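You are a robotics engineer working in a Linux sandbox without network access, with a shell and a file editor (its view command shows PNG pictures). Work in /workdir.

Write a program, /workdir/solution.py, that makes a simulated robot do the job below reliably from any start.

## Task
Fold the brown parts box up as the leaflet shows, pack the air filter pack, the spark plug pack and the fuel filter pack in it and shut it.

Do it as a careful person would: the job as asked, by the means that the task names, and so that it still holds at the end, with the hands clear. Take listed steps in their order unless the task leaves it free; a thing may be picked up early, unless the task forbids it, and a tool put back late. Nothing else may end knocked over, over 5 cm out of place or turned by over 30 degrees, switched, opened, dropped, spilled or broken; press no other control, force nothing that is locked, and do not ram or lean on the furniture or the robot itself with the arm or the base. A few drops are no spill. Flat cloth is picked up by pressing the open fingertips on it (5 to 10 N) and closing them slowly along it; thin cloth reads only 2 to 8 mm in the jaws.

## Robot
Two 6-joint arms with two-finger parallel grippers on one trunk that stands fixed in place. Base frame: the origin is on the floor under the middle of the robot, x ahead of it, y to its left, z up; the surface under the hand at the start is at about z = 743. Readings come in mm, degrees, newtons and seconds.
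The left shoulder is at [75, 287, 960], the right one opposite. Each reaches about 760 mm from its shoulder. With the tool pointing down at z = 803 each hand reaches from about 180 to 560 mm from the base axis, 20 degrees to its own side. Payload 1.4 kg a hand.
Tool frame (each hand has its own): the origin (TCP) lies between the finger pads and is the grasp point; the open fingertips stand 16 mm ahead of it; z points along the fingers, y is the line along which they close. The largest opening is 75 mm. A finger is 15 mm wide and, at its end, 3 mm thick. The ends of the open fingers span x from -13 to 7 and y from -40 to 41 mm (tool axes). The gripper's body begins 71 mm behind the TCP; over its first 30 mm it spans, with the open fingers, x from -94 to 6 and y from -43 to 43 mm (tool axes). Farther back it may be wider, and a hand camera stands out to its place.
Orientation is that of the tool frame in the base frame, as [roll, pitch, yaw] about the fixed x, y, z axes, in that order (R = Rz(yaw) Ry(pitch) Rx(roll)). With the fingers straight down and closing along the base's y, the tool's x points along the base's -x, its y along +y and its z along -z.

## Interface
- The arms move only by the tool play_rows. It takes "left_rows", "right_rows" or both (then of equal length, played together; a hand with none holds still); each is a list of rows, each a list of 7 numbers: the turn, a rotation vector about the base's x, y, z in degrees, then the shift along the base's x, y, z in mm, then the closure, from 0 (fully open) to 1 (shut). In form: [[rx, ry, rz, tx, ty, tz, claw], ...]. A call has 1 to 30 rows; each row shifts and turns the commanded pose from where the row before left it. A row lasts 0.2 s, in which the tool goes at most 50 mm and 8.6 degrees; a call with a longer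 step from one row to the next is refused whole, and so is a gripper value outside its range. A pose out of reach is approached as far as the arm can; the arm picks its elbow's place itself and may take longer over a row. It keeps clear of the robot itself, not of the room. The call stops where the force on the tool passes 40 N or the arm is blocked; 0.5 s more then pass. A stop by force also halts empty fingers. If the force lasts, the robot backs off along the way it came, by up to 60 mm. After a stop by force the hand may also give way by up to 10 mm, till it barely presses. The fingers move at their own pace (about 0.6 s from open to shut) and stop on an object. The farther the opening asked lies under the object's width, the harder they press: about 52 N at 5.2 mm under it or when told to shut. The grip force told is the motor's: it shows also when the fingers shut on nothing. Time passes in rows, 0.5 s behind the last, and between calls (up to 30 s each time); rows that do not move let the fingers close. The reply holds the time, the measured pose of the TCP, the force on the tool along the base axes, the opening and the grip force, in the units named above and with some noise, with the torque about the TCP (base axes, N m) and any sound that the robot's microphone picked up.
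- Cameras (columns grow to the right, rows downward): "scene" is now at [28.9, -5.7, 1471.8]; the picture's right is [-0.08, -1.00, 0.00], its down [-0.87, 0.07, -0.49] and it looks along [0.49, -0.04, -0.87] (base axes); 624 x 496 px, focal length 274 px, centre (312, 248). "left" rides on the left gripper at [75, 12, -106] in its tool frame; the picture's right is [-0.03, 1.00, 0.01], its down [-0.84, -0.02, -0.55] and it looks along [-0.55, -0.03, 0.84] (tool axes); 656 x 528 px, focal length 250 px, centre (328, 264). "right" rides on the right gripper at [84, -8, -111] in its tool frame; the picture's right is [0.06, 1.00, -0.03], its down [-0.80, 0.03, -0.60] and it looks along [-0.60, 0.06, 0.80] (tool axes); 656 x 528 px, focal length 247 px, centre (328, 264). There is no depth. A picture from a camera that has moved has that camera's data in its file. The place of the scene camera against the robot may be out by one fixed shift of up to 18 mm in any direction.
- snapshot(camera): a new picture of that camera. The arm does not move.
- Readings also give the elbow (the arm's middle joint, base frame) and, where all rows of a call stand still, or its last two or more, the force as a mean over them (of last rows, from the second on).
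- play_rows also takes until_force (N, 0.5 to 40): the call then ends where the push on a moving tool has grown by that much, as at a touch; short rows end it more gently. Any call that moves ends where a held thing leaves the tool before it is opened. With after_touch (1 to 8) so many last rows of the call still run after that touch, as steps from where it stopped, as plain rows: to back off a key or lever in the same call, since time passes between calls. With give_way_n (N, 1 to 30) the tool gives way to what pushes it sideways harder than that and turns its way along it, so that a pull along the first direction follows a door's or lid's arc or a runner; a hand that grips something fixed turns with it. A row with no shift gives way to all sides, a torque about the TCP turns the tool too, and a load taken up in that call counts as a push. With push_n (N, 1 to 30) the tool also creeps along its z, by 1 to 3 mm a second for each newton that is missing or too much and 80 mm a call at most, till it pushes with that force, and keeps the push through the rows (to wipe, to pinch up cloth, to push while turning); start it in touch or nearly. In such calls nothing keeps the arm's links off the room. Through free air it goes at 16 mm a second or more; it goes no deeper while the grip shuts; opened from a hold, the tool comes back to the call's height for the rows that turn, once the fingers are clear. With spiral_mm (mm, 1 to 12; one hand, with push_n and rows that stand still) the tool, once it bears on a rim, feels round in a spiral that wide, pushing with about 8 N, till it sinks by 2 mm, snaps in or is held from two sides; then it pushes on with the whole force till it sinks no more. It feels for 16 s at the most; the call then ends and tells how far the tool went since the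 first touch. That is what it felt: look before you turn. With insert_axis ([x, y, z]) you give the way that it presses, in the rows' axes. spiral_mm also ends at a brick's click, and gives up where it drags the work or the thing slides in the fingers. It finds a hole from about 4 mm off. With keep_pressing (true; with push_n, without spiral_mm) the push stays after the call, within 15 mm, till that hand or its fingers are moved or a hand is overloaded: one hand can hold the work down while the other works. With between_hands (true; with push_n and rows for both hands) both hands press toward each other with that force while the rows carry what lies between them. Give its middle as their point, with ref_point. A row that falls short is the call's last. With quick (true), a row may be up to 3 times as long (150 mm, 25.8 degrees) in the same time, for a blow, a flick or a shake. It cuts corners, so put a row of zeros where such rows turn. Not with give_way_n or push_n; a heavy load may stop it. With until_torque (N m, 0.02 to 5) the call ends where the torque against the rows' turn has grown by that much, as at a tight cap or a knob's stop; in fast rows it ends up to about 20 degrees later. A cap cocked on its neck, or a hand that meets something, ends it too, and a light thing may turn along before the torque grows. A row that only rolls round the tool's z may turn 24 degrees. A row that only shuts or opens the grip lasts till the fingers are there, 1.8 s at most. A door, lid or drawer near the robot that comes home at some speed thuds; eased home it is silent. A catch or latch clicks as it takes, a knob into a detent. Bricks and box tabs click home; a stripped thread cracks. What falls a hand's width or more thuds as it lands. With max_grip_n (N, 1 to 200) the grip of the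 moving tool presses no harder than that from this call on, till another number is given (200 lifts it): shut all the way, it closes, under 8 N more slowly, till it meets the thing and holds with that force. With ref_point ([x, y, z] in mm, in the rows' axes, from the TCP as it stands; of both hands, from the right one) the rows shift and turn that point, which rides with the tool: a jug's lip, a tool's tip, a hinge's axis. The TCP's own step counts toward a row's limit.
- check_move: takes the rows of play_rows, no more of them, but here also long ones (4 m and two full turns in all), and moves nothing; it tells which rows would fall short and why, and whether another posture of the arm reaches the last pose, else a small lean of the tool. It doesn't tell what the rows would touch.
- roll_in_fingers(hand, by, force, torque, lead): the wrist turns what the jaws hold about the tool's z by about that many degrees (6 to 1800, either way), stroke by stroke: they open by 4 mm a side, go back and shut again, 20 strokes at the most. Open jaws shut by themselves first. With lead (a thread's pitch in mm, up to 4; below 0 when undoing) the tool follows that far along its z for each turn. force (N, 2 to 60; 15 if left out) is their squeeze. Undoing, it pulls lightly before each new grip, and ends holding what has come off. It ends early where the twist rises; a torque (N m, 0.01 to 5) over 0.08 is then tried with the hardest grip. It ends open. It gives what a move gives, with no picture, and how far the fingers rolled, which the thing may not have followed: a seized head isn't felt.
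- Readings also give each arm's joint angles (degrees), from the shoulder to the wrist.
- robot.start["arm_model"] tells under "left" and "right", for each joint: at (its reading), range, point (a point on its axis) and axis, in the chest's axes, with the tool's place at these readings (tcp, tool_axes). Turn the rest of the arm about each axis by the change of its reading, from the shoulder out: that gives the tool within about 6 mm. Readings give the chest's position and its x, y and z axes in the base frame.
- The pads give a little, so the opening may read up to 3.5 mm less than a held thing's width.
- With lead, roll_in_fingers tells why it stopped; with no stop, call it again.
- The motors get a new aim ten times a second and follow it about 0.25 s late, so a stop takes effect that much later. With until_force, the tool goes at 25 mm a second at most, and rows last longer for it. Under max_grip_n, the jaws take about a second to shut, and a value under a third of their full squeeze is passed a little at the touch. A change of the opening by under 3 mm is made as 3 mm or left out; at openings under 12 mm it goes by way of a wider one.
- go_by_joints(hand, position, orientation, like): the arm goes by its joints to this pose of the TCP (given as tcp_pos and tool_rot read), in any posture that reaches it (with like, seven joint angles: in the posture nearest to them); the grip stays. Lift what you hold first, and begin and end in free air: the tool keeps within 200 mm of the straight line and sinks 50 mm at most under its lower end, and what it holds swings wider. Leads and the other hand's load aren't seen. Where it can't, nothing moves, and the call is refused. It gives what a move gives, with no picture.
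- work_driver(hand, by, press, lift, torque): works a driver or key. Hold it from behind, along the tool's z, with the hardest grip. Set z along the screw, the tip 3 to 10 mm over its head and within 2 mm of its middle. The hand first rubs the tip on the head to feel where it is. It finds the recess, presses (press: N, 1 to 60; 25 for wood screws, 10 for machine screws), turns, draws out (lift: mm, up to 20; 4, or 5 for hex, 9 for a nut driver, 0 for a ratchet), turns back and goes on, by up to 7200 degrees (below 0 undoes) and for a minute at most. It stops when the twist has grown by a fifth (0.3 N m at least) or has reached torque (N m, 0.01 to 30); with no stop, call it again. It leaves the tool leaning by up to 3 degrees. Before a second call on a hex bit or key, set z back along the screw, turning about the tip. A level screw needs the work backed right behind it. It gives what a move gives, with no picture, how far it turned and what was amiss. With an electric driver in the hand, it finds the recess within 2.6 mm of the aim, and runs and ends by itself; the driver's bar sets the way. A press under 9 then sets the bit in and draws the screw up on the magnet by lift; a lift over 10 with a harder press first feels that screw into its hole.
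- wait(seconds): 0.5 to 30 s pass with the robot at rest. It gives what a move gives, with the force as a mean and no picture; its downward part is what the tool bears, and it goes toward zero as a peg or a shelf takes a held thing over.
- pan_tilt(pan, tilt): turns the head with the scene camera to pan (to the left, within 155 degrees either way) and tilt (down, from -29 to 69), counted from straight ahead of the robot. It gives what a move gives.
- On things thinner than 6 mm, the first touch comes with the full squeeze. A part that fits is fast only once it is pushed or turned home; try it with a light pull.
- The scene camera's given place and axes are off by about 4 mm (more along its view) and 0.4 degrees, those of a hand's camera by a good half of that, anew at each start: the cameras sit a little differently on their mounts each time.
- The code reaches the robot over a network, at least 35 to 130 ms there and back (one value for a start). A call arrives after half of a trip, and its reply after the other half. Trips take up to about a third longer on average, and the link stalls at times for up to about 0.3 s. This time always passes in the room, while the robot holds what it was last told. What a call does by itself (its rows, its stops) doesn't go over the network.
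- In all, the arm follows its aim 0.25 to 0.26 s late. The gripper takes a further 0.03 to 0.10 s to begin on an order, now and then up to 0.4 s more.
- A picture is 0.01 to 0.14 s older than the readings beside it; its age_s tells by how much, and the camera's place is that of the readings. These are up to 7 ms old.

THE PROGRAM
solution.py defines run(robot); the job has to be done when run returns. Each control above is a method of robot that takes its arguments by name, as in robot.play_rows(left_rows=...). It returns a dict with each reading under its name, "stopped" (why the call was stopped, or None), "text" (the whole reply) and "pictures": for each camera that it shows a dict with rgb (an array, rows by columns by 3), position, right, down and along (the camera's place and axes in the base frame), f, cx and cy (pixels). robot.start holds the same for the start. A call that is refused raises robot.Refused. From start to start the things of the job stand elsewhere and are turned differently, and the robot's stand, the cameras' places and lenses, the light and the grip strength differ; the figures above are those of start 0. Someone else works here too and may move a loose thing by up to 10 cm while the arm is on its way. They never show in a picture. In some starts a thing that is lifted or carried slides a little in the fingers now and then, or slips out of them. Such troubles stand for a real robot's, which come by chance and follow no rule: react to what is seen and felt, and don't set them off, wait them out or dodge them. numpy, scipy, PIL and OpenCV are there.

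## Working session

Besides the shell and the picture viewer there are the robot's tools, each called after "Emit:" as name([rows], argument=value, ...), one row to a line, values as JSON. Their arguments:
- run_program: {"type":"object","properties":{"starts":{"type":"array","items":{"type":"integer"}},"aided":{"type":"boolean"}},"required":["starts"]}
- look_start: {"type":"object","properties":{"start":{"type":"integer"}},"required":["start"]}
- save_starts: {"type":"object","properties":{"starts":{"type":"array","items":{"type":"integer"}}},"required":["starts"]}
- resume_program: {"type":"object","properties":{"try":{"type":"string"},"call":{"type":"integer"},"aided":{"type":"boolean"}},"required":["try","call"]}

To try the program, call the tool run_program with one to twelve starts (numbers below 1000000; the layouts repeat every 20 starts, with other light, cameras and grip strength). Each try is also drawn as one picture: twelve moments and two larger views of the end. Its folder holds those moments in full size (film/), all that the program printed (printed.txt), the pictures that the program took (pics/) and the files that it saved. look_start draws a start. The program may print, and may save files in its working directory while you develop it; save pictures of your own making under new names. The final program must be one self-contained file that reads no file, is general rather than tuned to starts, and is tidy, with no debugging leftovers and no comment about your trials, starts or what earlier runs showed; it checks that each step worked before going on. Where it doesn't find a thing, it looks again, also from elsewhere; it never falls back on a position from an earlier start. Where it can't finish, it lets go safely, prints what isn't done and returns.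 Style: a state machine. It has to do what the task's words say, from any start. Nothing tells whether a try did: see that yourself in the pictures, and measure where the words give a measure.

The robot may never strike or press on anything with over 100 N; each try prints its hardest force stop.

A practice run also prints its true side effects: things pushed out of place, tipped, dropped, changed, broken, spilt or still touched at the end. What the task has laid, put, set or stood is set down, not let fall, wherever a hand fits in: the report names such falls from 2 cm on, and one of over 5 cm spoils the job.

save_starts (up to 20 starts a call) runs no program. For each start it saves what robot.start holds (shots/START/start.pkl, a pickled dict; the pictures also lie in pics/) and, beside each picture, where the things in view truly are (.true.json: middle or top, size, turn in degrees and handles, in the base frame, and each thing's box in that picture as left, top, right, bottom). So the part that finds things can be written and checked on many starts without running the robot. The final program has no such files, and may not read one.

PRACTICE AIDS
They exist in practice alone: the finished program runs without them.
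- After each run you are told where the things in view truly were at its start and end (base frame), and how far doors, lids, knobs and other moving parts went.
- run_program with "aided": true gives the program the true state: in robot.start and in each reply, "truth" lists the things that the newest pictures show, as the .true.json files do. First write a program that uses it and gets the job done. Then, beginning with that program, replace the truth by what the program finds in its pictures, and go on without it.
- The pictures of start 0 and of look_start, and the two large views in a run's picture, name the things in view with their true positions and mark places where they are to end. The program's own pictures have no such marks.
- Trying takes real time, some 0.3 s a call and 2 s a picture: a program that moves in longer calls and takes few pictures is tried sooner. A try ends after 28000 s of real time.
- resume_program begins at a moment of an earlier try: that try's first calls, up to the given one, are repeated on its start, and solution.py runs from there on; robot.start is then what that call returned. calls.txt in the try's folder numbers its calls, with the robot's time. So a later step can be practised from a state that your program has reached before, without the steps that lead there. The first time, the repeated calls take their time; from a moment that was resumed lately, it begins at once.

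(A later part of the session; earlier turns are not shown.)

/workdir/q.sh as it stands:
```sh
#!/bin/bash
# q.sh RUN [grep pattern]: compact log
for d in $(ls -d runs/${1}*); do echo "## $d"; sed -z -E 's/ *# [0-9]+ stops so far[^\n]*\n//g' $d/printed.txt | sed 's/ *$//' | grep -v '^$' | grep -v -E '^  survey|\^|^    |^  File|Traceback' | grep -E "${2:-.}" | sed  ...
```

Emit:
run_program(starts=[119,115,203,106,102,99,104,105,107,110,111,112], aided=true)

```text
start 119: the program ran to its end; ended at 1209 s after 877 calls; force stops 0; side effects: none; picture: runs/108_start119/film.png
truly, at the start (base frame, mm): brown parts box middle [452.0, -132.0, 732.0], turned -39.0 degrees; air filter pack middle [517.0, 266.0, 741.0], turned -61.0 degrees; brown parts box inside top [453.0, -131.0, 733.0], turned -39.0 degrees; spark plug pack middle [562.0, -315.0, 743.0], turned 72.0 degrees; fuel filter pack middle [436.0, -462.0, 743.0], turned -67.0 degrees; brown parts box left side middle [356.0, -54.0, 732.0], turned to 0.0 degrees (shut 90.0, open 0.0); brown parts box left back ear middle [424.0, 29.0, 732.0], turned to 0.0 degrees (shut 90.0, open 0.0); brown parts box left front ear middle [289.0, -138.0, 732.0], turned to -0.0 degrees (shut 90.0, open 0.0); brown parts box inner wall middle [346.0, -262.0, 732.0], turned to -0.0 degrees (shut 90.0, open 0.0); brown parts box wall top middle [365.0, -239.0, 732.0], turned to -0.0 degrees (shut 90.0, open 0.0); brown parts box front wall middle [384.0, -216.0, 732.0], turned to -0.0 degrees (shut 90.0, open 0.0); brown parts box left lid wing middle [499.0, 106.0, 732.0], turned to 0.0 degrees (shut 90.0, open 0.0); brown parts box back wall middle [520.0, -48.0, 732.0], turned to -0.0 degrees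 (shut 90.0, open 0.0); brown parts box right front ear middle [480.0, -293.0, 732.0], turned to -0.0 degrees (shut 90.0, open 0.0); brown parts box lid middle [585.0, 32.0, 732.0], turned to 0.0 degrees (shut 90.0, open 0.0); brown parts box right side middle [548.0, -209.0, 732.0], turned to 0.0 degrees (shut 90.0, open 0.0)
truly, at the end (base frame, mm): brown parts box wall top middle [389.0, -195.0, 785.0], turned to 85.4 degrees (shut 90.0, open 0.0); brown parts box front wall middle [389.0, -198.0, 758.0], turned to 89.5 degrees (shut 90.0, open 0.0); brown parts box inner wall middle [390.0, -191.0, 759.0], turned to 93.8 degrees (shut 90.0, open 0.0); brown parts box left side middle [305.0, -103.0, 758.0], turned to 89.6 degrees (shut 90.0, open 0.0); brown parts box left lid wing middle [312.0, -100.0, 762.0], turned to 94.7 degrees (shut 90.0, open 0.0); brown parts box lid middle [402.0, -110.0, 782.0], turned to 93.9 degrees (shut 90.0, open 0.0); brown parts box right side middle [496.0, -131.0, 758.0], turned to 89.6 degrees (shut 90.0, open 0.0)
truly, parts that move: brown parts box left side turns from 90 (shut) to 0 (open) degrees: 0 at the start, 0 to 145.4 on the way, 89.6 at the end; brown parts box left back ear turns from 90 (shut) to 0 (open) degrees: 0 at the start, -24.8 to 164.3 on the way, 89.5 at the end; brown parts box left front ear turns from 90 (shut) to 0 (open) degrees: -0 at the start, -24.8 to 162 on the way, 89.6 at the end; brown parts box inner wall turns from 90 (shut) to 0 (open) degrees: -0 at the start, -0 to 108.4 on the way, 93.8 at the end; brown parts box wall top turns from 90 (shut) to 0 (open) degrees: -0 at the start, -0 to 97.2 on the way, 85.4 at the end; brown parts box front wall turns from 90 (shut) to 0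 (open) degrees: -0 at the start, -0 to 90.5 on the way, 89.5 at the end; brown parts box left lid wing turns from 90 (shut) to 0 (open) degrees: 0 at the start, 0 to 172 on the way, 94.7 at the end; brown parts box back wall turns from 90 (shut) to 0 (open) degrees: -0 at the start, -0.6 to 90.5 on the way, 87.7 at the end

start 115: the program ran to its end; ended at 1203 s after 885 calls; force stops 0; side effects: none; picture: runs/108_start115/film.png
truly, at the start (base frame, mm): brown parts box middle [437.0, 137.0, 741.0], turned -156.0 degrees; air filter pack middle [510.0, -293.0, 751.0], turned -103.0 degrees; brown parts box inside top [438.0, 135.0, 742.0], turned -156.0 degrees; spark plug pack middle [555.0, 339.0, 751.0], turned 97.0 degrees; fuel filter pack middle [357.0, -278.0, 751.0], turned 117.0 degrees; brown parts box right side middle [325.0, 87.0, 741.0], turned to 0.0 degrees (shut 90.0, open 0.0); brown parts box right front ear middle [281.0, 186.0, 741.0], turned to -0.0 degrees (shut 90.0, open 0.0); brown parts box front wall middle [393.0, 236.0, 741.0], turned to -0.0 degrees (shut 90.0, open 0.0); brown parts box wall top middle [381.0, 263.0, 741.0], turned to -0.0 degrees (shut 90.0, open 0.0); brown parts box right back ear middle [368.0, -11.0, 741.0], turned to 0.0 degrees (shut 90.0, open 0.0); brown parts box inner wall middle [370.0, 290.0, 741.0], turned to -0.0 degrees (shut 90.0, open 0.0); brown parts box back wall middle [481.0, 38.0, 741.0], turned to -0.0 degrees (shut 90.0, open 0.0); brown parts box right lid wing middle [421.0, -105.0, 741.0], turned to 0.0 degrees (shut 90.0, open 0.0); brown parts box left front ear middle [506.0, 285.0, 741.0], turned to -0.0 degrees (shut 90.0, open 0.0); brown parts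 box left side middle [550.0, 187.0, 741.0], turned to 0.0 degrees (shut 90.0, open 0.0); brown parts box left back ear middle [593.0, 88.0, 741.0], turned to 0.0 degrees (shut 90.0, open 0.0)
truly, at the end (base frame, mm): brown parts box middle [411.0, 105.0, 741.0], turned -179.0 degrees; brown parts box right front ear middle [342.0, 182.0, 767.0], turned to 89.6 degrees (shut 90.0, open 0.0); brown parts box wall top middle [410.0, 183.0, 794.0], turned to 83.3 degrees (shut 90.0, open 0.0); brown parts box front wall middle [410.0, 187.0, 767.0], turned to 89.5 degrees (shut 90.0, open 0.0); brown parts box inner wall middle [410.0, 180.0, 768.0], turned to 95.9 degrees (shut 90.0, open 0.0); brown parts box lid flap middle [410.0, 175.0, 768.0], turned to 86.1 degrees (shut 90.0, open 0.0); brown parts box right side middle [314.0, 103.0, 767.0], turned to 89.5 degrees (shut 90.0, open 0.0); brown parts box right lid wing middle [320.0, 99.0, 771.0], turned to 91.0 degrees (shut 90.0, open 0.0); brown parts box lid middle [411.0, 98.0, 792.0], turned to 93.7 degrees (shut 90.0, open 0.0); brown parts box left side middle [508.0, 107.0, 767.0], turned to 89.5 degrees (shut 90.0, open 0.0); brown parts box right back ear middle [345.0, 25.0, 767.0], turned to 89.7 degrees (shut 90.0, open 0.0)
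truly, parts that move: brown parts box right side turns from 90 (shut) to 0 (open) degrees: 0 at the start, 0 to 143.3 on the way, 89.5 at the end; brown parts box right front ear turns from 90 (shut) to 0 (open) degrees: -0 at the start, -19.1 to 160.9 on the way, 89.6 at the end; brown parts box front wall turns from 90 (shut) to 0 (open) degrees: -0 at the start, -0.1 to 90.5 on the way, 89.5 at the end; brown parts box wall top turns from 90 (shut) to 0 (open) degrees: -0 at the start, -0.1 to 87.4 on the way, 83.3 at the end; brown parts box right back ear turns from 90 (shut) to 0 (open) degrees: 0 at the start, -19.1 to 162.8 on the way, 89.7 at the end; brown parts box inner wall turns from 90 (shut) to 0 (open) degrees: -0 at the start, -0.1 to 110.3 on the way, 95.9 at the end; brown parts box back wall turns from 90 (shut) to 0 (open) degrees: -0 at the start, -0.1 to 90.5 on the way, 87.7 at the end; brown parts box right lid wing turns from 90 (shut) to 0 (open) degrees: 0 at the start, 0 to 172 on the way, 91 at the end

start 203: the program ran to its end; ended at 1297 s after 982 calls; force stops 1, the hardest at 40 N; side effects: none; picture: runs/108_start203/film.png
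truly, at the start (base frame, mm): brown parts box middle [356.0, 110.0, 736.0], turned 2.0 degrees; air filter pack middle [517.0, -268.0, 746.0], turned -11.0 degrees; brown parts box inside top [356.0, 112.0, 738.0], turned 2.0 degrees; spark plug pack middle [203.0, 450.0, 747.0], turned 28.0 degrees; fuel filter pack middle [347.0, -137.0, 747.0], turned -49.0 degrees; brown parts box back wall middle [351.0, 219.0, 736.0], turned to -0.0 degrees (shut 90.0, open 0.0); brown parts box left back ear middle [228.0, 213.0, 736.0], turned to 0.0 degrees (shut 90.0, open 0.0); brown parts box lid middle [347.0, 322.0, 736.0], turned to 0.0 degrees (shut 90.0, open 0.0); brown parts box left lid wing middle [234.0, 320.0, 736.0], turned to 0.0 degrees (shut 90.0, open 0.0); brown parts box right back ear middle [474.0, 223.0, 736.0], turned to 0.0 degrees (shut 90.0, open 0.0); brown parts box left side middle [233.0, 105.0, 736.0], turned to 0.0 degrees (shut 90.0, open 0.0); brown parts box right lid wing middle [459.0, 330.0, 736.0], turned to 0.0 degrees (shut 90.0, open 0.0); brown parts box right side middle [479.0, 116.0, 736.0], turned to 0.0 degrees (shut 90.0, open 0.0); brown parts box lid flap middle [342.0, 420.0, 736.0], turned to 0.0 degrees (shut 90.0, open 0.0); brown parts box front wall middle [360.0, 2.0, 736.0], turned to -0.0 degrees (shut 90.0, open 0.0); brown parts box left front ear middle [238.0, -2.0, 736.0], turned to -0.0 degrees (shut 90.0, open 0.0)
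truly, at the end (base frame, mm): brown parts box wall top middle [408.0, -132.0, 790.0], turned to 86.5 degrees (shut 90.0, open 0.0); brown parts box front wall middle [408.0, -135.0, 763.0], turned to 89.5 degrees (shut 90.0, open 0.0); brown parts box inner wall middle [408.0, -128.0, 764.0], turned to 92.7 degrees (shut 90.0, open 0.0); brown parts box left side middle [314.0, -50.0, 763.0], turned to 89.7 degrees (shut 90.0, open 0.0); brown parts box left lid wing middle [319.0, -46.0, 766.0], turned to 90.9 degrees (shut 90.0, open 0.0); brown parts box lid middle [411.0, -46.0, 786.0], turned to 94.7 degrees (shut 90.0, open 0.0)
truly, parts that move: brown parts box back wall turns from 90 (shut) to 0 (open) degrees: -0 at the start, -1.9 to 90.5 on the way, 87.8 at the end; brown parts box left back ear turns from 90 (shut) to 0 (open) degrees: 0 at the start, -20.1 to 164.4 on the way, 89.7 at the end; brown parts box lid turns from 90 (shut) to 0 (open) degrees: 0 at the start, -2.4 to 94.7 on the way, 94.7 at the end; brown parts box left lid wing turns from 90 (shut) to 0 (open) degrees: 0 at the start, 0 to 172 on the way, 90.9 at the end; brown parts box right back ear turns from 90 (shut) to 0 (open) degrees: 0 at the start, -11.5 to 168.9 on the way, 89.4 at the end; brown parts box left side turns from 90 (shut) to 0 (open) degrees: 0 at the start, 0 to 143.7 on the way, 89.7 at the end; brown parts box right lid wing turns from 90 (shut) to 0 (open) degrees: 0 at the start, 0 to 172 on the way, 92 at the end; brown parts box right side turns from 90 (shut) to 0 (open) degrees: 0 at the start, 0 to 140.2 on the way, 89.7 at the end

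start 106: the program ran to its end; ended at 1508 s after 1123 calls; force stops 0; side effects: none; picture: runs/108_start106/film.png
truly, at the start (base frame, mm): brown parts box middle [304.0, 97.0, 742.0], turned 20.0 degrees; air filter pack middle [562.0, -67.0, 751.0], turned 31.0 degrees; brown parts box inside top [303.0, 99.0, 743.0], turned 20.0 degrees; spark plug pack middle [396.0, -152.0, 752.0], turned 156.0 degrees; fuel filter pack middle [63.0, 497.0, 753.0], turned -66.0 degrees; brown parts box left front ear middle [226.0, -47.0, 742.0], turned to -0.0 degrees (shut 90.0, open 0.0); brown parts box front wall middle [341.0, -5.0, 742.0], turned to -0.0 degrees (shut 90.0, open 0.0); brown parts box wall top middle [352.0, -33.0, 742.0], turned to -0.0 degrees (shut 90.0, open 0.0); brown parts box inner wall middle [362.0, -60.0, 742.0], turned to -0.0 degrees (shut 90.0, open 0.0); brown parts box left side middle [188.0, 54.0, 742.0], turned to 0.0 degrees (shut 90.0, open 0.0); brown parts box right lid wing middle [335.0, 337.0, 742.0], turned to 0.0 degrees (shut 90.0, open 0.0); brown parts box right back ear middle [382.0, 241.0, 742.0], turned to 0.0 degrees (shut 90.0, open 0.0); brown parts box lid middle [230.0, 295.0, 742.0], turned to 0.0 degrees (shut 90.0, open 0.0); brown parts box back wall middle [266.0, 199.0, 742.0], turned to -0.0 degrees (shut 90.0, open 0.0); brown parts box right front ear middle [456.0, 39.0, 742.0], turned to -0.0 degrees (shut 90.0, open 0.0); brown parts box right side middle [419.0, 140.0, 742.0], turned to 0.0 degrees (shut 90.0, open 0.0)
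truly, at the end (base frame, mm): leaflet middle [548.0, 428.0, 873.0], turned -46.0 degrees; brown parts box wall top middle [404.0, -173.0, 795.0], turned to 86.7 degrees (shut 90.0, open 0.0); brown parts box front wall middle [404.0, -177.0, 768.0], turned to 89.5 degrees (shut 90.0, open 0.0); brown parts box inner wall middle [404.0, -169.0, 769.0], turned to 92.5 degrees (shut 90.0, open 0.0); brown parts box left side middle [305.0, -97.0, 768.0], turned to 89.6 degrees (shut 90.0, open 0.0); brown parts box left lid wing middle [310.0, -93.0, 771.0], turned to 92.0 degrees (shut 90.0, open 0.0); brown parts box lid middle [401.0, -88.0, 791.0], turned to 94.2 degrees (shut 90.0, open 0.0)
truly, parts that move: brown parts box left front ear turns from 90 (shut) to 0 (open) degrees: -0 at the start, -19.1 to 159 on the way, 89.6 at the end; brown parts box front wall turns from 90 (shut) to 0 (open) degrees: -0 at the start, -0 to 90.7 on the way, 89.5 at the end; brown parts box wall top turns from 90 (shut) to 0 (open) degrees: -0 at the start, -0.1 to 97.2 on the way, 86.7 at the end; brown parts box inner wall turns from 90 (shut) to 0 (open) degrees: -0 at the start, -0 to 108.4 on the way, 92.5 at the end; brown parts box left side turns from 90 (shut) to 0 (open) degrees: 0 at the start, 0 to 143.3 on the way, 89.6 at the end; brown parts box right lid wing turns from 90 (shut) to 0 (open) degrees: 0 at the start, 0 to 172 on the way, 93.3 at the end; brown parts box right back ear turns from 90 (shut) to 0 (open) degrees: 0 at the start, -27.5 to 162.3 on the way, 89.4 at the end; brown parts box lid turns from 90 (shut) to 0 (open) degrees: 0 at the start, -2.6 to 94.2 on the way, 94.2 at the end

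start 102: the program ran to its end; ended at 1213 s after 859 calls; force stops 1, the hardest at 42 N; side effects: none; picture: runs/108_start102/film.png
truly, at the start (base frame, mm): brown parts box middle [278.0, 39.0, 735.0], turned 13.0 degrees; air filter pack middle [335.0, 443.0, 745.0], turned -150.0 degrees; brown parts box inside top [278.0, 41.0, 737.0], turned 13.0 degrees; spark plug pack middle [331.0, -286.0, 746.0], turned 20.0 degrees; fuel filter pack middle [225.0, -218.0, 746.0], turned 167.0 degrees; brown parts box inner wall middle [315.0, -124.0, 735.0], turned to -0.0 degrees (shut 90.0, open 0.0); brown parts box wall top middle [308.0, -96.0, 735.0], turned to -0.0 degrees (shut 90.0, open 0.0); brown parts box right back ear middle [375.0, 171.0, 735.0], turned to 0.0 degrees (shut 90.0, open 0.0); brown parts box front wall middle [302.0, -66.0, 735.0], turned to -0.0 degrees (shut 90.0, open 0.0); brown parts box right lid wing middle [342.0, 273.0, 735.0], turned to 0.0 degrees (shut 90.0, open 0.0); brown parts box right front ear middle [422.0, -39.0, 735.0], turned to -0.0 degrees (shut 90.0, open 0.0); brown parts box back wall middle [255.0, 145.0, 735.0], turned to -0.0 degrees (shut 90.0, open 0.0); brown parts box lid middle [232.0, 245.0, 735.0], turned to 0.0 degrees (shut 90.0, open 0.0); brown parts box right side middle [399.0, 66.0, 735.0], turned to 0.0 degrees (shut 90.0, open 0.0); brown parts box left front ear middle [182.0, -92.0, 735.0], turned to -0.0 degrees (shut 90.0, open 0.0); brown parts box lid flap middle [211.0, 342.0, 735.0], turned to 0.0 degrees (shut 90.0, open 0.0)
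truly, at the end (base frame, mm): brown parts box wall top middle [379.0, -141.0, 789.0], turned to 86.4 degrees (shut 90.0, open 0.0); brown parts box front wall middle [379.0, -144.0, 762.0], turned to 89.5 degrees (shut 90.0, open 0.0); brown parts box inner wall middle [380.0, -137.0, 763.0], turned to 92.8 degrees (shut 90.0, open 0.0); brown parts box left side middle [290.0, -54.0, 762.0], turned to 89.6 degrees (shut 90.0, open 0.0); brown parts box left lid wing middle [296.0, -51.0, 765.0], turned to 93.8 degrees (shut 90.0, open 0.0); brown parts box lid middle [387.0, -56.0, 785.0], turned to 94.0 degrees (shut 90.0, open 0.0); green shorts middle [359.0, -784.0, 761.0], its own corners (two of the hem, then the upper outer ends) [[402.0, -822.0, 735.0], [399.0, -696.0, 735.0], [401.0, -755.0, 746.0], [449.0, -786.0, 735.0]], the middle of its top edge [385.0, -644.0, 767.0], 24% lying open
truly, parts that move: brown parts box inner wall turns from 90 (shut) to 0 (open) degrees: -0 at the start, -0 to 109 on the way, 92.8 at the end; brown parts box wall top turns from 90 (shut) to 0 (open) degrees: -0 at the start, -0.1 to 97.3 on the way, 86.4 at the end; brown parts box right back ear turns from 90 (shut) to 0 (open) degrees: 0 at the start, -27.3 to 166 on the way, 89.4 at the end; brown parts box front wall turns from 90 (shut) to 0 (open) degrees: -0 at the start, -0.1 to 90.5 on the way, 89.5 at the end; brown parts box right lid wing turns from 90 (shut) to 0 (open) degrees: 0 at the start, 0 to 172 on the way, 93.2 at the end; brown parts box right front ear turns from 90 (shut) to 0 (open) degrees: -0 at the start, -27.3 to 161.3 on the way, 89.6 at the end; brown parts box back wall turns from 90 (shut) to 0 (open) degrees: -0 at the start, -1.5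 to 90.5 on the way, 88.4 at the end; brown parts box lid turns from 90 (shut) to 0 (open) degrees: 0 at the start, -2.5 to 94 on the way, 94 at the end

start 99: the program ran to its end; ended at 1372 s after 973 calls; force stops 0; side effects: none; picture: runs/108_start99/film.png
truly, at the start (base frame, mm): brown parts box middle [452.0, -132.0, 732.0], turned -39.0 degrees; air filter pack middle [517.0, 266.0, 741.0], turned -61.0 degrees; brown parts box inside top [453.0, -131.0, 733.0], turned -39.0 degrees; spark plug pack middle [562.0, -315.0, 743.0], turned 72.0 degrees; fuel filter pack middle [436.0, -462.0, 743.0], turned -67.0 degrees; brown parts box left side middle [356.0, -54.0, 732.0], turned to 0.0 degrees (shut 90.0, open 0.0); brown parts box left back ear middle [424.0, 29.0, 732.0], turned to 0.0 degrees (shut 90.0, open 0.0); brown parts box left front ear middle [289.0, -138.0, 732.0], turned to -0.0 degrees (shut 90.0, open 0.0); brown parts box left lid wing middle [499.0, 106.0, 732.0], turned to 0.0 degrees (shut 90.0, open 0.0); brown parts box back wall middle [520.0, -48.0, 732.0], turned to -0.0 degrees (shut 90.0, open 0.0); green shorts middle [340.0, -852.0, 757.0], its own corners (two of the hem, then the upper outer ends) [[373.0, -900.0, 732.0], [400.0, -776.0, 731.0], [387.0, -834.0, 743.0], [426.0, -876.0, 731.0]], the middle of its top edge [400.0, -723.0, 764.0], 24% lying open; brown parts box front wall middle [384.0, -216.0, 732.0], turned to -0.0 degrees (shut 90.0, open 0.0); brown parts box wall top middle [365.0, -239.0, 732.0], turned to -0.0 degrees (shut 90.0, open 0.0); brown parts box inner wall middle [346.0, -262.0, 732.0], turned to -0.0 degrees (shut 90.0, open 0.0); brown parts box lid middle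 [585.0, 32.0, 732.0], turned to 0.0 degrees (shut 90.0, open 0.0); brown parts box right front ear middle [480.0, -293.0, 732.0], turned to -0.0 degrees (shut 90.0, open 0.0)
truly, at the end (base frame, mm): brown parts box wall top middle [381.0, -174.0, 785.0], turned to 85.1 degrees (shut 90.0, open 0.0); brown parts box front wall middle [381.0, -178.0, 758.0], turned to 89.5 degrees (shut 90.0, open 0.0); brown parts box inner wall middle [382.0, -170.0, 759.0], turned to 94.1 degrees (shut 90.0, open 0.0); brown parts box left side middle [297.0, -82.0, 758.0], turned to 89.5 degrees (shut 90.0, open 0.0); brown parts box lid middle [394.0, -90.0, 782.0], turned to 93.6 degrees (shut 90.0, open 0.0); brown parts box left lid wing middle [303.0, -79.0, 762.0], turned to 91.0 degrees (shut 90.0, open 0.0); brown parts box right side middle [489.0, -111.0, 758.0], turned to 89.5 degrees (shut 90.0, open 0.0)
truly, parts that move: brown parts box left side turns from 90 (shut) to 0 (open) degrees: 0 at the start, 0 to 144.7 on the way, 89.5 at the end; brown parts box left back ear turns from 90 (shut) to 0 (open) degrees: 0 at the start, -22.7 to 164.5 on the way, 90 at the end; brown parts box left front ear turns from 90 (shut) to 0 (open) degrees: -0 at the start, -22.8 to 159 on the way, 89.6 at the end; brown parts box left lid wing turns from 90 (shut) to 0 (open) degrees: 0 at the start, 0 to 172 on the way, 91 at the end; brown parts box back wall turns from 90 (shut) to 0 (open) degrees: -0 at the start, -0.1 to 90.5 on the way, 88 at the end; brown parts box front wall turns from 90 (shut) to 0 (open) degrees: -0 at the start, -0.5 to 91.3 on the way, 89.5 at the end; brown parts box wall top turns from 90 (shut) to 0 (open) degrees: -0 at the start, -0.1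 to 97.6 on the way, 85.1 at the end; brown parts box inner wall turns from 90 (shut) to 0 (open) degrees: -0 at the start, -2.6 to 108.7 on the way, 94.1 at the end

start 104: the program ran to its end; ended at 1161 s after 857 calls; force stops 0; side effects: none; picture: runs/108_start104/film.png
truly, at the start (base frame, mm): brown parts box middle [421.0, -79.0, 742.0], turned 13.0 degrees; air filter pack middle [380.0, -391.0, 752.0], turned -23.0 degrees; brown parts box inside top [420.0, -77.0, 743.0], turned 13.0 degrees; spark plug pack middle [639.0, -272.0, 753.0], turned -82.0 degrees; fuel filter pack middle [442.0, 336.0, 752.0], turned -56.0 degrees; brown parts box left front ear middle [324.0, -210.0, 742.0], turned to -0.0 degrees (shut 90.0, open 0.0); brown parts box left back ear middle [277.0, 0.0, 742.0], turned to 0.0 degrees (shut 90.0, open 0.0); brown parts box left lid wing middle [264.0, 106.0, 742.0], turned to 0.0 degrees (shut 90.0, open 0.0); brown parts box inner wall middle [457.0, -242.0, 742.0], turned to -0.0 degrees (shut 90.0, open 0.0); brown parts box wall top middle [451.0, -213.0, 742.0], turned to -0.0 degrees (shut 90.0, open 0.0); brown parts box front wall middle [444.0, -184.0, 742.0], turned to -0.0 degrees (shut 90.0, open 0.0); brown parts box back wall middle [397.0, 27.0, 742.0], turned to -0.0 degrees (shut 90.0, open 0.0); brown parts box lid middle [375.0, 128.0, 742.0], turned to 0.0 degrees (shut 90.0, open 0.0); brown parts box left side middle [301.0, -105.0, 742.0], turned to 0.0 degrees (shut 90.0, open 0.0); brown parts box lid flap middle [353.0, 224.0, 742.0], turned to 0.0 degrees (shut 90.0, open 0.0); brown parts box right front ear middle [564.0, -157.0, 742.0], turned to -0.0 degrees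 (shut 90.0, open 0.0)
truly, at the end (base frame, mm): brown parts box wall top middle [399.0, -167.0, 795.0], turned to 85.6 degrees (shut 90.0, open 0.0); brown parts box front wall middle [399.0, -170.0, 769.0], turned to 89.5 degrees (shut 90.0, open 0.0); brown parts box inner wall middle [399.0, -163.0, 769.0], turned to 93.6 degrees (shut 90.0, open 0.0); brown parts box left side middle [300.0, -91.0, 769.0], turned to 89.6 degrees (shut 90.0, open 0.0); brown parts box left lid wing middle [306.0, -86.0, 771.0], turned to 92.2 degrees (shut 90.0, open 0.0); brown parts box lid middle [397.0, -81.0, 792.0], turned to 94.4 degrees (shut 90.0, open 0.0); brown parts box right lid wing middle [488.0, -81.0, 771.0], turned to 92.4 degrees (shut 90.0, open 0.0); brown parts box right side middle [494.0, -86.0, 769.0], turned to 89.6 degrees (shut 90.0, open 0.0)
truly, parts that move: brown parts box left front ear turns from 90 (shut) to 0 (open) degrees: -0 at the start, -23.1 to 159 on the way, 89.6 at the end; brown parts box left back ear turns from 90 (shut) to 0 (open) degrees: 0 at the start, -23.1 to 162.8 on the way, 89.8 at the end; brown parts box left lid wing turns from 90 (shut) to 0 (open) degrees: 0 at the start, 0 to 172 on the way, 92.2 at the end; brown parts box inner wall turns from 90 (shut) to 0 (open) degrees: -0 at the start, -0 to 108.1 on the way, 93.6 at the end; brown parts box wall top turns from 90 (shut) to 0 (open) degrees: -0 at the start, -0.1 to 97.2 on the way, 85.6 at the end; brown parts box front wall turns from 90 (shut) to 0 (open) degrees: -0 at the start, -0.1 to 90.5 on the way, 89.5 at the end; brown parts box back wall turns from 90 (shut) to 0 (open) degrees: -0 at the start, -0.5 to 90.5 on the way, 87.9 at the end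; brown parts box lid turns from 90 (shut) to 0 (open) degrees: 0 at the start, -2.5 to 94.4 on the way, 94.4 at the end

start 105: the program ran to its end; ended at 1303 s after 908 calls; force stops 1, the hardest at 40 N; side effects: none; picture: runs/108_start105/film.png
truly, at the start (base frame, mm): brown parts box middle [405.0, 16.0, 746.0], turned -28.0 degrees; air filter pack middle [426.0, 408.0, 756.0], turned 70.0 degrees; brown parts box inside top [406.0, 17.0, 748.0], turned -28.0 degrees; spark plug pack middle [509.0, -288.0, 757.0], turned -94.0 degrees; fuel filter pack middle [264.0, -199.0, 758.0], turned 104.0 degrees; brown parts box left front ear middle [246.0, -23.0, 746.0], turned to -0.0 degrees (shut 90.0, open 0.0); brown parts box inner wall middle [328.0, -133.0, 746.0], turned to -0.0 degrees (shut 90.0, open 0.0); brown parts box wall top middle [341.0, -107.0, 746.0], turned to -0.0 degrees (shut 90.0, open 0.0); brown parts box front wall middle [355.0, -80.0, 746.0], turned to -0.0 degrees (shut 90.0, open 0.0); brown parts box left side middle [296.0, 73.0, 746.0], turned to 0.0 degrees (shut 90.0, open 0.0); brown parts box left back ear middle [346.0, 168.0, 746.0], turned to 0.0 degrees (shut 90.0, open 0.0); brown parts box right front ear middle [464.0, -137.0, 746.0], turned to -0.0 degrees (shut 90.0, open 0.0); brown parts box back wall middle [455.0, 111.0, 746.0], turned to -0.0 degrees (shut 90.0, open 0.0); brown parts box left lid wing middle [405.0, 258.0, 746.0], turned to 0.0 degrees (shut 90.0, open 0.0); brown parts box right side middle [514.0, -42.0, 746.0], turned to 0.0 degrees (shut 90.0, open 0.0); brown parts box lid middle [503.0, 203.0, 746.0], turned to 0.0 degrees (shut 90.0, open 0.0)
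truly, at the end (base frame, mm): brown parts box wall top middle [403.0, -162.0, 800.0], turned to 85.8 degrees (shut 90.0, open 0.0); brown parts box front wall middle [403.0, -166.0, 773.0], turned to 89.5 degrees (shut 90.0, open 0.0); brown parts box inner wall middle [404.0, -159.0, 774.0], turned to 93.4 degrees (shut 90.0, open 0.0); brown parts box left side middle [311.0, -79.0, 773.0], turned to 89.7 degrees (shut 90.0, open 0.0); brown parts box left lid wing middle [317.0, -75.0, 776.0], turned to 92.9 degrees (shut 90.0, open 0.0); green shorts middle [462.0, -713.0, 772.0], its own corners (two of the hem, then the upper outer ends) [[507.0, -750.0, 746.0], [497.0, -623.0, 746.0], [502.0, -682.0, 758.0], [551.0, -711.0, 746.0]], the middle of its top edge [481.0, -572.0, 778.0], 24% lying open; brown parts box lid middle [408.0, -77.0, 797.0], turned to 94.2 degrees (shut 90.0, open 0.0)
truly, parts that move: brown parts box left front ear turns from 90 (shut) to 0 (open) degrees: -0 at the start, -18.6 to 159.7 on the way, 89.6 at the end; brown parts box inner wall turns from 90 (shut) to 0 (open) degrees: -0 at the start, -0 to 108.7 on the way, 93.4 at the end; brown parts box wall top turns from 90 (shut) to 0 (open) degrees: -0 at the start, -0.1 to 97.2 on the way, 85.8 at the end; brown parts box front wall turns from 90 (shut) to 0 (open) degrees: -0 at the start, -0.1 to 90.5 on the way, 89.5 at the end; brown parts box left side turns from 90 (shut) to 0 (open) degrees: 0 at the start, 0 to 143.1 on the way, 89.7 at the end; brown parts box left back ear turns from 90 (shut) to 0 (open) degrees: 0 at the start, -18.6 to 163.9 on the way, 89.5 at the end; brown parts box right front ear turns from 90 (shut) to 0 (open) degrees: -0 at the start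, -26.3 to 159.8 on the way, 89.6 at the end; brown parts box back wall turns from 90 (shut) to 0 (open) degrees: -0 at the start, -0.5 to 90.5 on the way, 87.7 at the end

start 107: the program ran to its end; ended at 1300 s after 909 calls; force stops 0; side effects: none; picture: runs/108_start107/film.png
truly, at the start (base frame, mm): brown parts box middle [307.0, 6.0, 748.0], turned 5.0 degrees; air filter pack middle [408.0, 338.0, 758.0], turned 141.0 degrees; brown parts box inside top [307.0, 7.0, 749.0], turned 5.0 degrees; spark plug pack middle [227.0, -332.0, 758.0], turned -26.0 degrees; fuel filter pack middle [366.0, -322.0, 758.0], turned 13.0 degrees; brown parts box inner wall middle [323.0, -161.0, 748.0], turned to -0.0 degrees (shut 90.0, open 0.0); brown parts box wall top middle [320.0, -132.0, 748.0], turned to -0.0 degrees (shut 90.0, open 0.0); brown parts box front wall middle [317.0, -102.0, 748.0], turned to -0.0 degrees (shut 90.0, open 0.0); brown parts box right front ear middle [440.0, -90.0, 748.0], turned to -0.0 degrees (shut 90.0, open 0.0); brown parts box left front ear middle [195.0, -113.0, 748.0], turned to -0.0 degrees (shut 90.0, open 0.0); brown parts box back wall middle [298.0, 113.0, 748.0], turned to -0.0 degrees (shut 90.0, open 0.0); brown parts box left back ear middle [175.0, 102.0, 748.0], turned to 0.0 degrees (shut 90.0, open 0.0); brown parts box left side middle [185.0, -6.0, 748.0], turned to 0.0 degrees (shut 90.0, open 0.0); brown parts box lid middle [288.0, 216.0, 748.0], turned to 0.0 degrees (shut 90.0, open 0.0); brown parts box left lid wing middle [176.0, 209.0, 748.0], turned to 0.0 degrees (shut 90.0, open 0.0); brown parts box right back ear middle [420.0, 124.0, 748.0], turned to 0.0 degrees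 (shut 90.0, open 0.0)
truly, at the end (base frame, mm): brown parts box wall top middle [387.0, -162.0, 801.0], turned to 84.4 degrees (shut 90.0, open 0.0); brown parts box front wall middle [387.0, -165.0, 774.0], turned to 89.5 degrees (shut 90.0, open 0.0); brown parts box inner wall middle [387.0, -158.0, 775.0], turned to 94.8 degrees (shut 90.0, open 0.0); brown parts box lid flap middle [387.0, -153.0, 776.0], turned to 86.6 degrees (shut 90.0, open 0.0); brown parts box left side middle [293.0, -79.0, 774.0], turned to 89.4 degrees (shut 90.0, open 0.0); brown parts box left lid wing middle [299.0, -75.0, 779.0], turned to 92.0 degrees (shut 90.0, open 0.0); brown parts box lid middle [390.0, -76.0, 799.0], turned to 93.2 degrees (shut 90.0, open 0.0)
truly, parts that move: brown parts box inner wall turns from 90 (shut) to 0 (open) degrees: -0 at the start, -0 to 108.7 on the way, 94.8 at the end; brown parts box wall top turns from 90 (shut) to 0 (open) degrees: -0 at the start, -0.1 to 90.1 on the way, 84.4 at the end; brown parts box front wall turns from 90 (shut) to 0 (open) degrees: -0 at the start, -1 to 90.5 on the way, 89.5 at the end; brown parts box right front ear turns from 90 (shut) to 0 (open) degrees: -0 at the start, -30.1 to 160.4 on the way, 89.6 at the end; brown parts box left front ear turns from 90 (shut) to 0 (open) degrees: -0 at the start, -23.1 to 160.6 on the way, 89.6 at the end; brown parts box back wall turns from 90 (shut) to 0 (open) degrees: -0 at the start, -0.7 to 90.5 on the way, 87.7 at the end; brown parts box left back ear turns from 90 (shut) to 0 (open) degrees: 0 at the start, -23.1 to 163.6 on the way, 89.6 at the end; brown parts box left side turns from 90 (shut) to 0 (open) degrees: 0 at the start, 0 to 144.7 on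 the way, 89.4 at the end

start 110: the program ran to its end; ended at 1214 s after 904 calls; force stops 0; side effects: none; picture: runs/108_start110/film.png
truly, at the start (base frame, mm): brown parts box middle [455.0, -155.0, 732.0], turned -29.0 degrees; air filter pack middle [441.0, 268.0, 741.0], turned 13.0 degrees; brown parts box inside top [456.0, -153.0, 734.0], turned -29.0 degrees; spark plug pack middle [217.0, -262.0, 742.0], turned 57.0 degrees; fuel filter pack middle [426.0, -541.0, 742.0], turned -12.0 degrees; brown parts box left side middle [347.0, -94.0, 732.0], turned to 0.0 degrees (shut 90.0, open 0.0); brown parts box left back ear middle [400.0, -1.0, 732.0], turned to 0.0 degrees (shut 90.0, open 0.0); brown parts box inner wall middle [373.0, -301.0, 732.0], turned to -0.0 degrees (shut 90.0, open 0.0); brown parts box wall top middle [387.0, -275.0, 732.0], turned to -0.0 degrees (shut 90.0, open 0.0); brown parts box left front ear middle [295.0, -188.0, 732.0], turned to -0.0 degrees (shut 90.0, open 0.0); brown parts box front wall middle [402.0, -249.0, 732.0], turned to -0.0 degrees (shut 90.0, open 0.0); brown parts box left lid wing middle [462.0, 88.0, 732.0], turned to 0.0 degrees (shut 90.0, open 0.0); brown parts box back wall middle [508.0, -60.0, 732.0], turned to -0.0 degrees (shut 90.0, open 0.0); brown parts box right front ear middle [509.0, -309.0, 732.0], turned to -0.0 degrees (shut 90.0, open 0.0); brown parts box lid middle [558.0, 30.0, 732.0], turned to 0.0 degrees (shut 90.0, open 0.0); brown parts box right side middle [562.0, -215.0, 732.0], turned to 0.0 degrees (shut 90.0, open 0.0)
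truly, at the end (base frame, mm): brown parts box wall top middle [390.0, -165.0, 785.0], turned to 87.0 degrees (shut 90.0, open 0.0); brown parts box front wall middle [390.0, -168.0, 759.0], turned to 89.5 degrees (shut 90.0, open 0.0); brown parts box inner wall middle [390.0, -161.0, 759.0], turned to 92.2 degrees (shut 90.0, open 0.0); brown parts box left side middle [296.0, -83.0, 759.0], turned to 89.7 degrees (shut 90.0, open 0.0); brown parts box left lid wing middle [302.0, -78.0, 761.0], turned to 92.8 degrees (shut 90.0, open 0.0); brown parts box lid middle [393.0, -79.0, 782.0], turned to 94.7 degrees (shut 90.0, open 0.0)
truly, parts that move: brown parts box left side turns from 90 (shut) to 0 (open) degrees: 0 at the start, 0 to 144.2 on the way, 89.7 at the end; brown parts box left back ear turns from 90 (shut) to 0 (open) degrees: 0 at the start, -21.1 to 164.4 on the way, 89.7 at the end; brown parts box inner wall turns from 90 (shut) to 0 (open) degrees: -0 at the start, -0 to 108.4 on the way, 92.2 at the end; brown parts box wall top turns from 90 (shut) to 0 (open) degrees: -0 at the start, -0.1 to 97.2 on the way, 87 at the end; brown parts box left front ear turns from 90 (shut) to 0 (open) degrees: -0 at the start, -21.1 to 161 on the way, 89.6 at the end; brown parts box front wall turns from 90 (shut) to 0 (open) degrees: -0 at the start, -0.7 to 90.5 on the way, 89.5 at the end; brown parts box left lid wing turns from 90 (shut) to 0 (open) degrees: 0 at the start, 0 to 171.4 on the way, 92.8 at the end; brown parts box back wall turns from 90 (shut) to 0 (open) degrees: -0 at the start, -1.4 to 90.5 on the way, 87.8 at the end

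start 111: the program ran to its end; ended at 1202 s after 838 calls; force stops 0; side effects: none; picture: runs/108_start111/film.png
truly, at the start (base frame, mm): brown parts box middle [351.0, -48.0, 742.0], turned -15.0 degrees; air filter pack middle [449.0, -318.0, 752.0], turned -47.0 degrees; brown parts box inside top [352.0, -46.0, 743.0], turned -15.0 degrees; spark plug pack middle [287.0, -309.0, 752.0], turned 77.0 degrees; fuel filter pack middle [343.0, 340.0, 752.0], turned 141.0 degrees; brown parts box inner wall middle [309.0, -210.0, 742.0], turned to -0.0 degrees (shut 90.0, open 0.0); brown parts box left back ear middle [260.0, 87.0, 742.0], turned to 0.0 degrees (shut 90.0, open 0.0); brown parts box wall top middle [316.0, -182.0, 742.0], turned to -0.0 degrees (shut 90.0, open 0.0); brown parts box back wall middle [379.0, 57.0, 742.0], turned to -0.0 degrees (shut 90.0, open 0.0); brown parts box front wall middle [324.0, -153.0, 742.0], turned to -0.0 degrees (shut 90.0, open 0.0); brown parts box left lid wing middle [297.0, 188.0, 742.0], turned to 0.0 degrees (shut 90.0, open 0.0); brown parts box lid middle [405.0, 156.0, 742.0], turned to 0.0 degrees (shut 90.0, open 0.0); brown parts box left side middle [232.0, -17.0, 742.0], turned to 0.0 degrees (shut 90.0, open 0.0); brown parts box right front ear middle [443.0, -183.0, 742.0], turned to -0.0 degrees (shut 90.0, open 0.0); brown parts box left front ear middle [205.0, -121.0, 742.0], turned to -0.0 degrees (shut 90.0, open 0.0); brown parts box right back ear middle [498.0, 25.0, 742.0], turned to 0.0 degrees (shut 90.0, open 0.0)
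truly, at the end (base frame, mm): brown parts box wall top middle [388.0, -177.0, 795.0], turned to 86.4 degrees (shut 90.0, open 0.0); brown parts box front wall middle [387.0, -181.0, 768.0], turned to 89.5 degrees (shut 90.0, open 0.0); brown parts box inner wall middle [388.0, -173.0, 769.0], turned to 92.8 degrees (shut 90.0, open 0.0); brown parts box left side middle [294.0, -95.0, 768.0], turned to 89.7 degrees (shut 90.0, open 0.0); brown parts box left lid wing middle [300.0, -91.0, 771.0], turned to 93.1 degrees (shut 90.0, open 0.0); brown parts box lid middle [391.0, -92.0, 791.0], turned to 94.3 degrees (shut 90.0, open 0.0); brown parts box right lid wing middle [482.0, -98.0, 771.0], turned to 89.9 degrees (shut 90.0, open 0.0); brown parts box right side middle [487.0, -102.0, 768.0], turned to 89.7 degrees (shut 90.0, open 0.0); green shorts middle [402.0, -785.0, 767.0], its own corners (two of the hem, then the upper outer ends) [[445.0, -824.0, 742.0], [442.0, -697.0, 741.0], [443.0, -756.0, 753.0], [491.0, -787.0, 742.0]], the middle of its top edge [429.0, -645.0, 774.0], 24% lying open
truly, parts that move: brown parts box inner wall turns from 90 (shut) to 0 (open) degrees: -0 at the start, -0.1 to 110.1 on the way, 92.8 at the end; brown parts box left back ear turns from 90 (shut) to 0 (open) degrees: 0 at the start, -22.3 to 164.8 on the way, 90.2 at the end; brown parts box wall top turns from 90 (shut) to 0 (open) degrees: -0 at the start, -2.3 to 97.2 on the way, 86.4 at the end; brown parts box back wall turns from 90 (shut) to 0 (open) degrees: -0 at the start, -0.1 to 90.5 on the way, 88.2 at the end; brown parts box front wall turns from 90 (shut) to 0 (open) degrees: -0 at the start, -0.1 to 90.5 on the way, 89.5 at the end; brown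 parts box left lid wing turns from 90 (shut) to 0 (open) degrees: 0 at the start, 0 to 172 on the way, 93.1 at the end; brown parts box lid turns from 90 (shut) to 0 (open) degrees: 0 at the start, -2.3 to 94.3 on the way, 94.3 at the end; brown parts box left side turns from 90 (shut) to 0 (open) degrees: 0 at the start, 0 to 144.5 on the way, 89.7 at the end

start 112: the program ran to its end; ended at 1165 s after 859 calls; force stops 0; side effects: none; picture: runs/108_start112/film.png
truly, at the start (base frame, mm): brown parts box middle [380.0, -8.0, 751.0], turned 16.0 degrees; air filter pack middle [324.0, -358.0, 761.0], turned 1.0 degrees; brown parts box inside top [379.0, -6.0, 753.0], turned 16.0 degrees; spark plug pack middle [443.0, -247.0, 762.0], turned -145.0 degrees; fuel filter pack middle [264.0, 397.0, 762.0], turned -62.0 degrees; brown parts box left front ear middle [291.0, -145.0, 751.0], turned to -0.0 degrees (shut 90.0, open 0.0); brown parts box inner wall middle [426.0, -169.0, 751.0], turned to -0.0 degrees (shut 90.0, open 0.0); brown parts box wall top middle [418.0, -140.0, 751.0], turned to -0.0 degrees (shut 90.0, open 0.0); brown parts box front wall middle [410.0, -112.0, 751.0], turned to -0.0 degrees (shut 90.0, open 0.0); brown parts box left back ear middle [232.0, 62.0, 751.0], turned to 0.0 degrees (shut 90.0, open 0.0); brown parts box left lid wing middle [213.0, 168.0, 751.0], turned to 0.0 degrees (shut 90.0, open 0.0); brown parts box back wall middle [350.0, 97.0, 751.0], turned to -0.0 degrees (shut 90.0, open 0.0); brown parts box left side middle [261.0, -41.0, 751.0], turned to 0.0 degrees (shut 90.0, open 0.0); brown parts box lid middle [322.0, 196.0, 751.0], turned to 0.0 degrees (shut 90.0,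 open 0.0); brown parts box lid flap middle [294.0, 290.0, 751.0], turned to 0.0 degrees (shut 90.0, open 0.0); brown parts box right front ear middle [528.0, -77.0, 751.0], turned to -0.0 degrees (shut 90.0, open 0.0)
truly, at the end (base frame, mm): brown parts box wall top middle [407.0, -147.0, 805.0], turned to 87.2 degrees (shut 90.0, open 0.0); brown parts box front wall middle [407.0, -151.0, 778.0], turned to 89.5 degrees (shut 90.0, open 0.0); brown parts box inner wall middle [407.0, -143.0, 779.0], turned to 92.1 degrees (shut 90.0, open 0.0); brown parts box left side middle [308.0, -71.0, 778.0], turned to 89.7 degrees (shut 90.0, open 0.0); brown parts box left lid wing middle [315.0, -66.0, 781.0], turned to 94.7 degrees (shut 90.0, open 0.0); brown parts box lid middle [405.0, -62.0, 802.0], turned to 94.2 degrees (shut 90.0, open 0.0)
truly, parts that move: brown parts box left front ear turns from 90 (shut) to 0 (open) degrees: -0 at the start, -14.3 to 162.2 on the way, 89.6 at the end; brown parts box inner wall turns from 90 (shut) to 0 (open) degrees: -0 at the start, -0 to 110.2 on the way, 92.1 at the end; brown parts box wall top turns from 90 (shut) to 0 (open) degrees: -0 at the start, -1 to 97.2 on the way, 87.2 at the end; brown parts box front wall turns from 90 (shut) to 0 (open) degrees: -0 at the start, -0.1 to 90.7 on the way, 89.5 at the end; brown parts box left back ear turns from 90 (shut) to 0 (open) degrees: 0 at the start, -14.3 to 162.7 on the way, 89.5 at the end; brown parts box left lid wing turns from 90 (shut) to 0 (open) degrees: 0 at the start, 0 to 172 on the way, 94.7 at the end; brown parts box back wall turns from 90 (shut) to 0 (open) degrees: -0 at the start, -0.6 to 90.5 on the way, 87.8 at the end; brown parts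 box left side turns from 90 (shut) to 0 (open) degrees: 0 at the start, 0 to 141.6 on the way, 89.7 at the end
```

```bash
cd /workdir && cp -r src src_bak108; W=150 ./q.sh 108 '##|Trouble|Error|stopped|thud|fell|crack' | grep -v "^ *$" | head -80; grep -h FINAL runs/108_*/printed.txt | cut -c1-12 | sort | uniq -c
```

```text
## runs/108_start102
!! Trouble clear 32 the spark is not between the fingers move_pack pick
 # 148 stopped in row 5 (right hand): the force on the tool passed its limit at 42 N (the readings are from after the stop); 
## runs/108_start104
!! Trouble pack 671 the spark is not between the fingers box_pack move_pack pick
!! Trouble pack 690 the spark lay where no grasp reaches it box_pack move_pack pick
!! Trouble pack 710 the spark is not between the fingers box_pack move_pack pick
## runs/108_start105
!! Trouble clear 33 the spark is not between the fingers move_pack pick
 # 51 stopped in row 6 (right hand): the held thing left the tool; 
!! Trouble clear 51 the spark has slipped out of the fingers move_pack check_hold
 # 69 stopped in row 6 (right hand): the held thing left the tool; 
!! Trouble clear 69 the spark has slipped out of the fingers move_pack check_hold
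 pry 0 66.0 # 213 stopped in row 6 (right hand): the force on the tool passed its limit at 40 N (the readings are from after the stop); 
 # 540 stopped in row 10 (left hand): the held thing left the tool; 
## runs/108_start106
!! Trouble clear 113 the fingers have not got down round the spark move_pack pick
!! Trouble wings 733 the finger has missed the panel wing- g fold_lid_panel square_wing sight_wing
!! Trouble pack 921 the fingers have not got down round the air box_pack move_pack pick
## runs/108_start107
!! Trouble clear 32 the air is not between the fingers move_pack pick
## runs/108_start110
!! Trouble back 499 the edge of the panel wing- does not stay up ready_lid pry
## runs/108_start111
## runs/108_start112
 # 32 stopped in row 6 (right hand): the held thing left the tool; 
!! Trouble clear 32 the spark has slipped out of the fingers move_pack check_hold
 # 51 stopped in row 2 (right hand): the held thing left the tool; 
!! Trouble clear 51 the right hand was stopped on its way: stopped in row 2 (right hand): the held thing left the tool;  move_pack fly swing
## runs/108_start115
## runs/108_start119
## runs/108_start203
 # 477 stopped in row 5 (right hand): the force on the tool passed its limit at 40 N (the readings are from after the stop); 
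## runs/108_start99
!! Trouble wings 594 the finger has missed the panel wing+ g fold_lid_panel overfold
      1 FINAL done b
      4 FINAL done f
      3 FINAL done i
      4 FINAL done s
```

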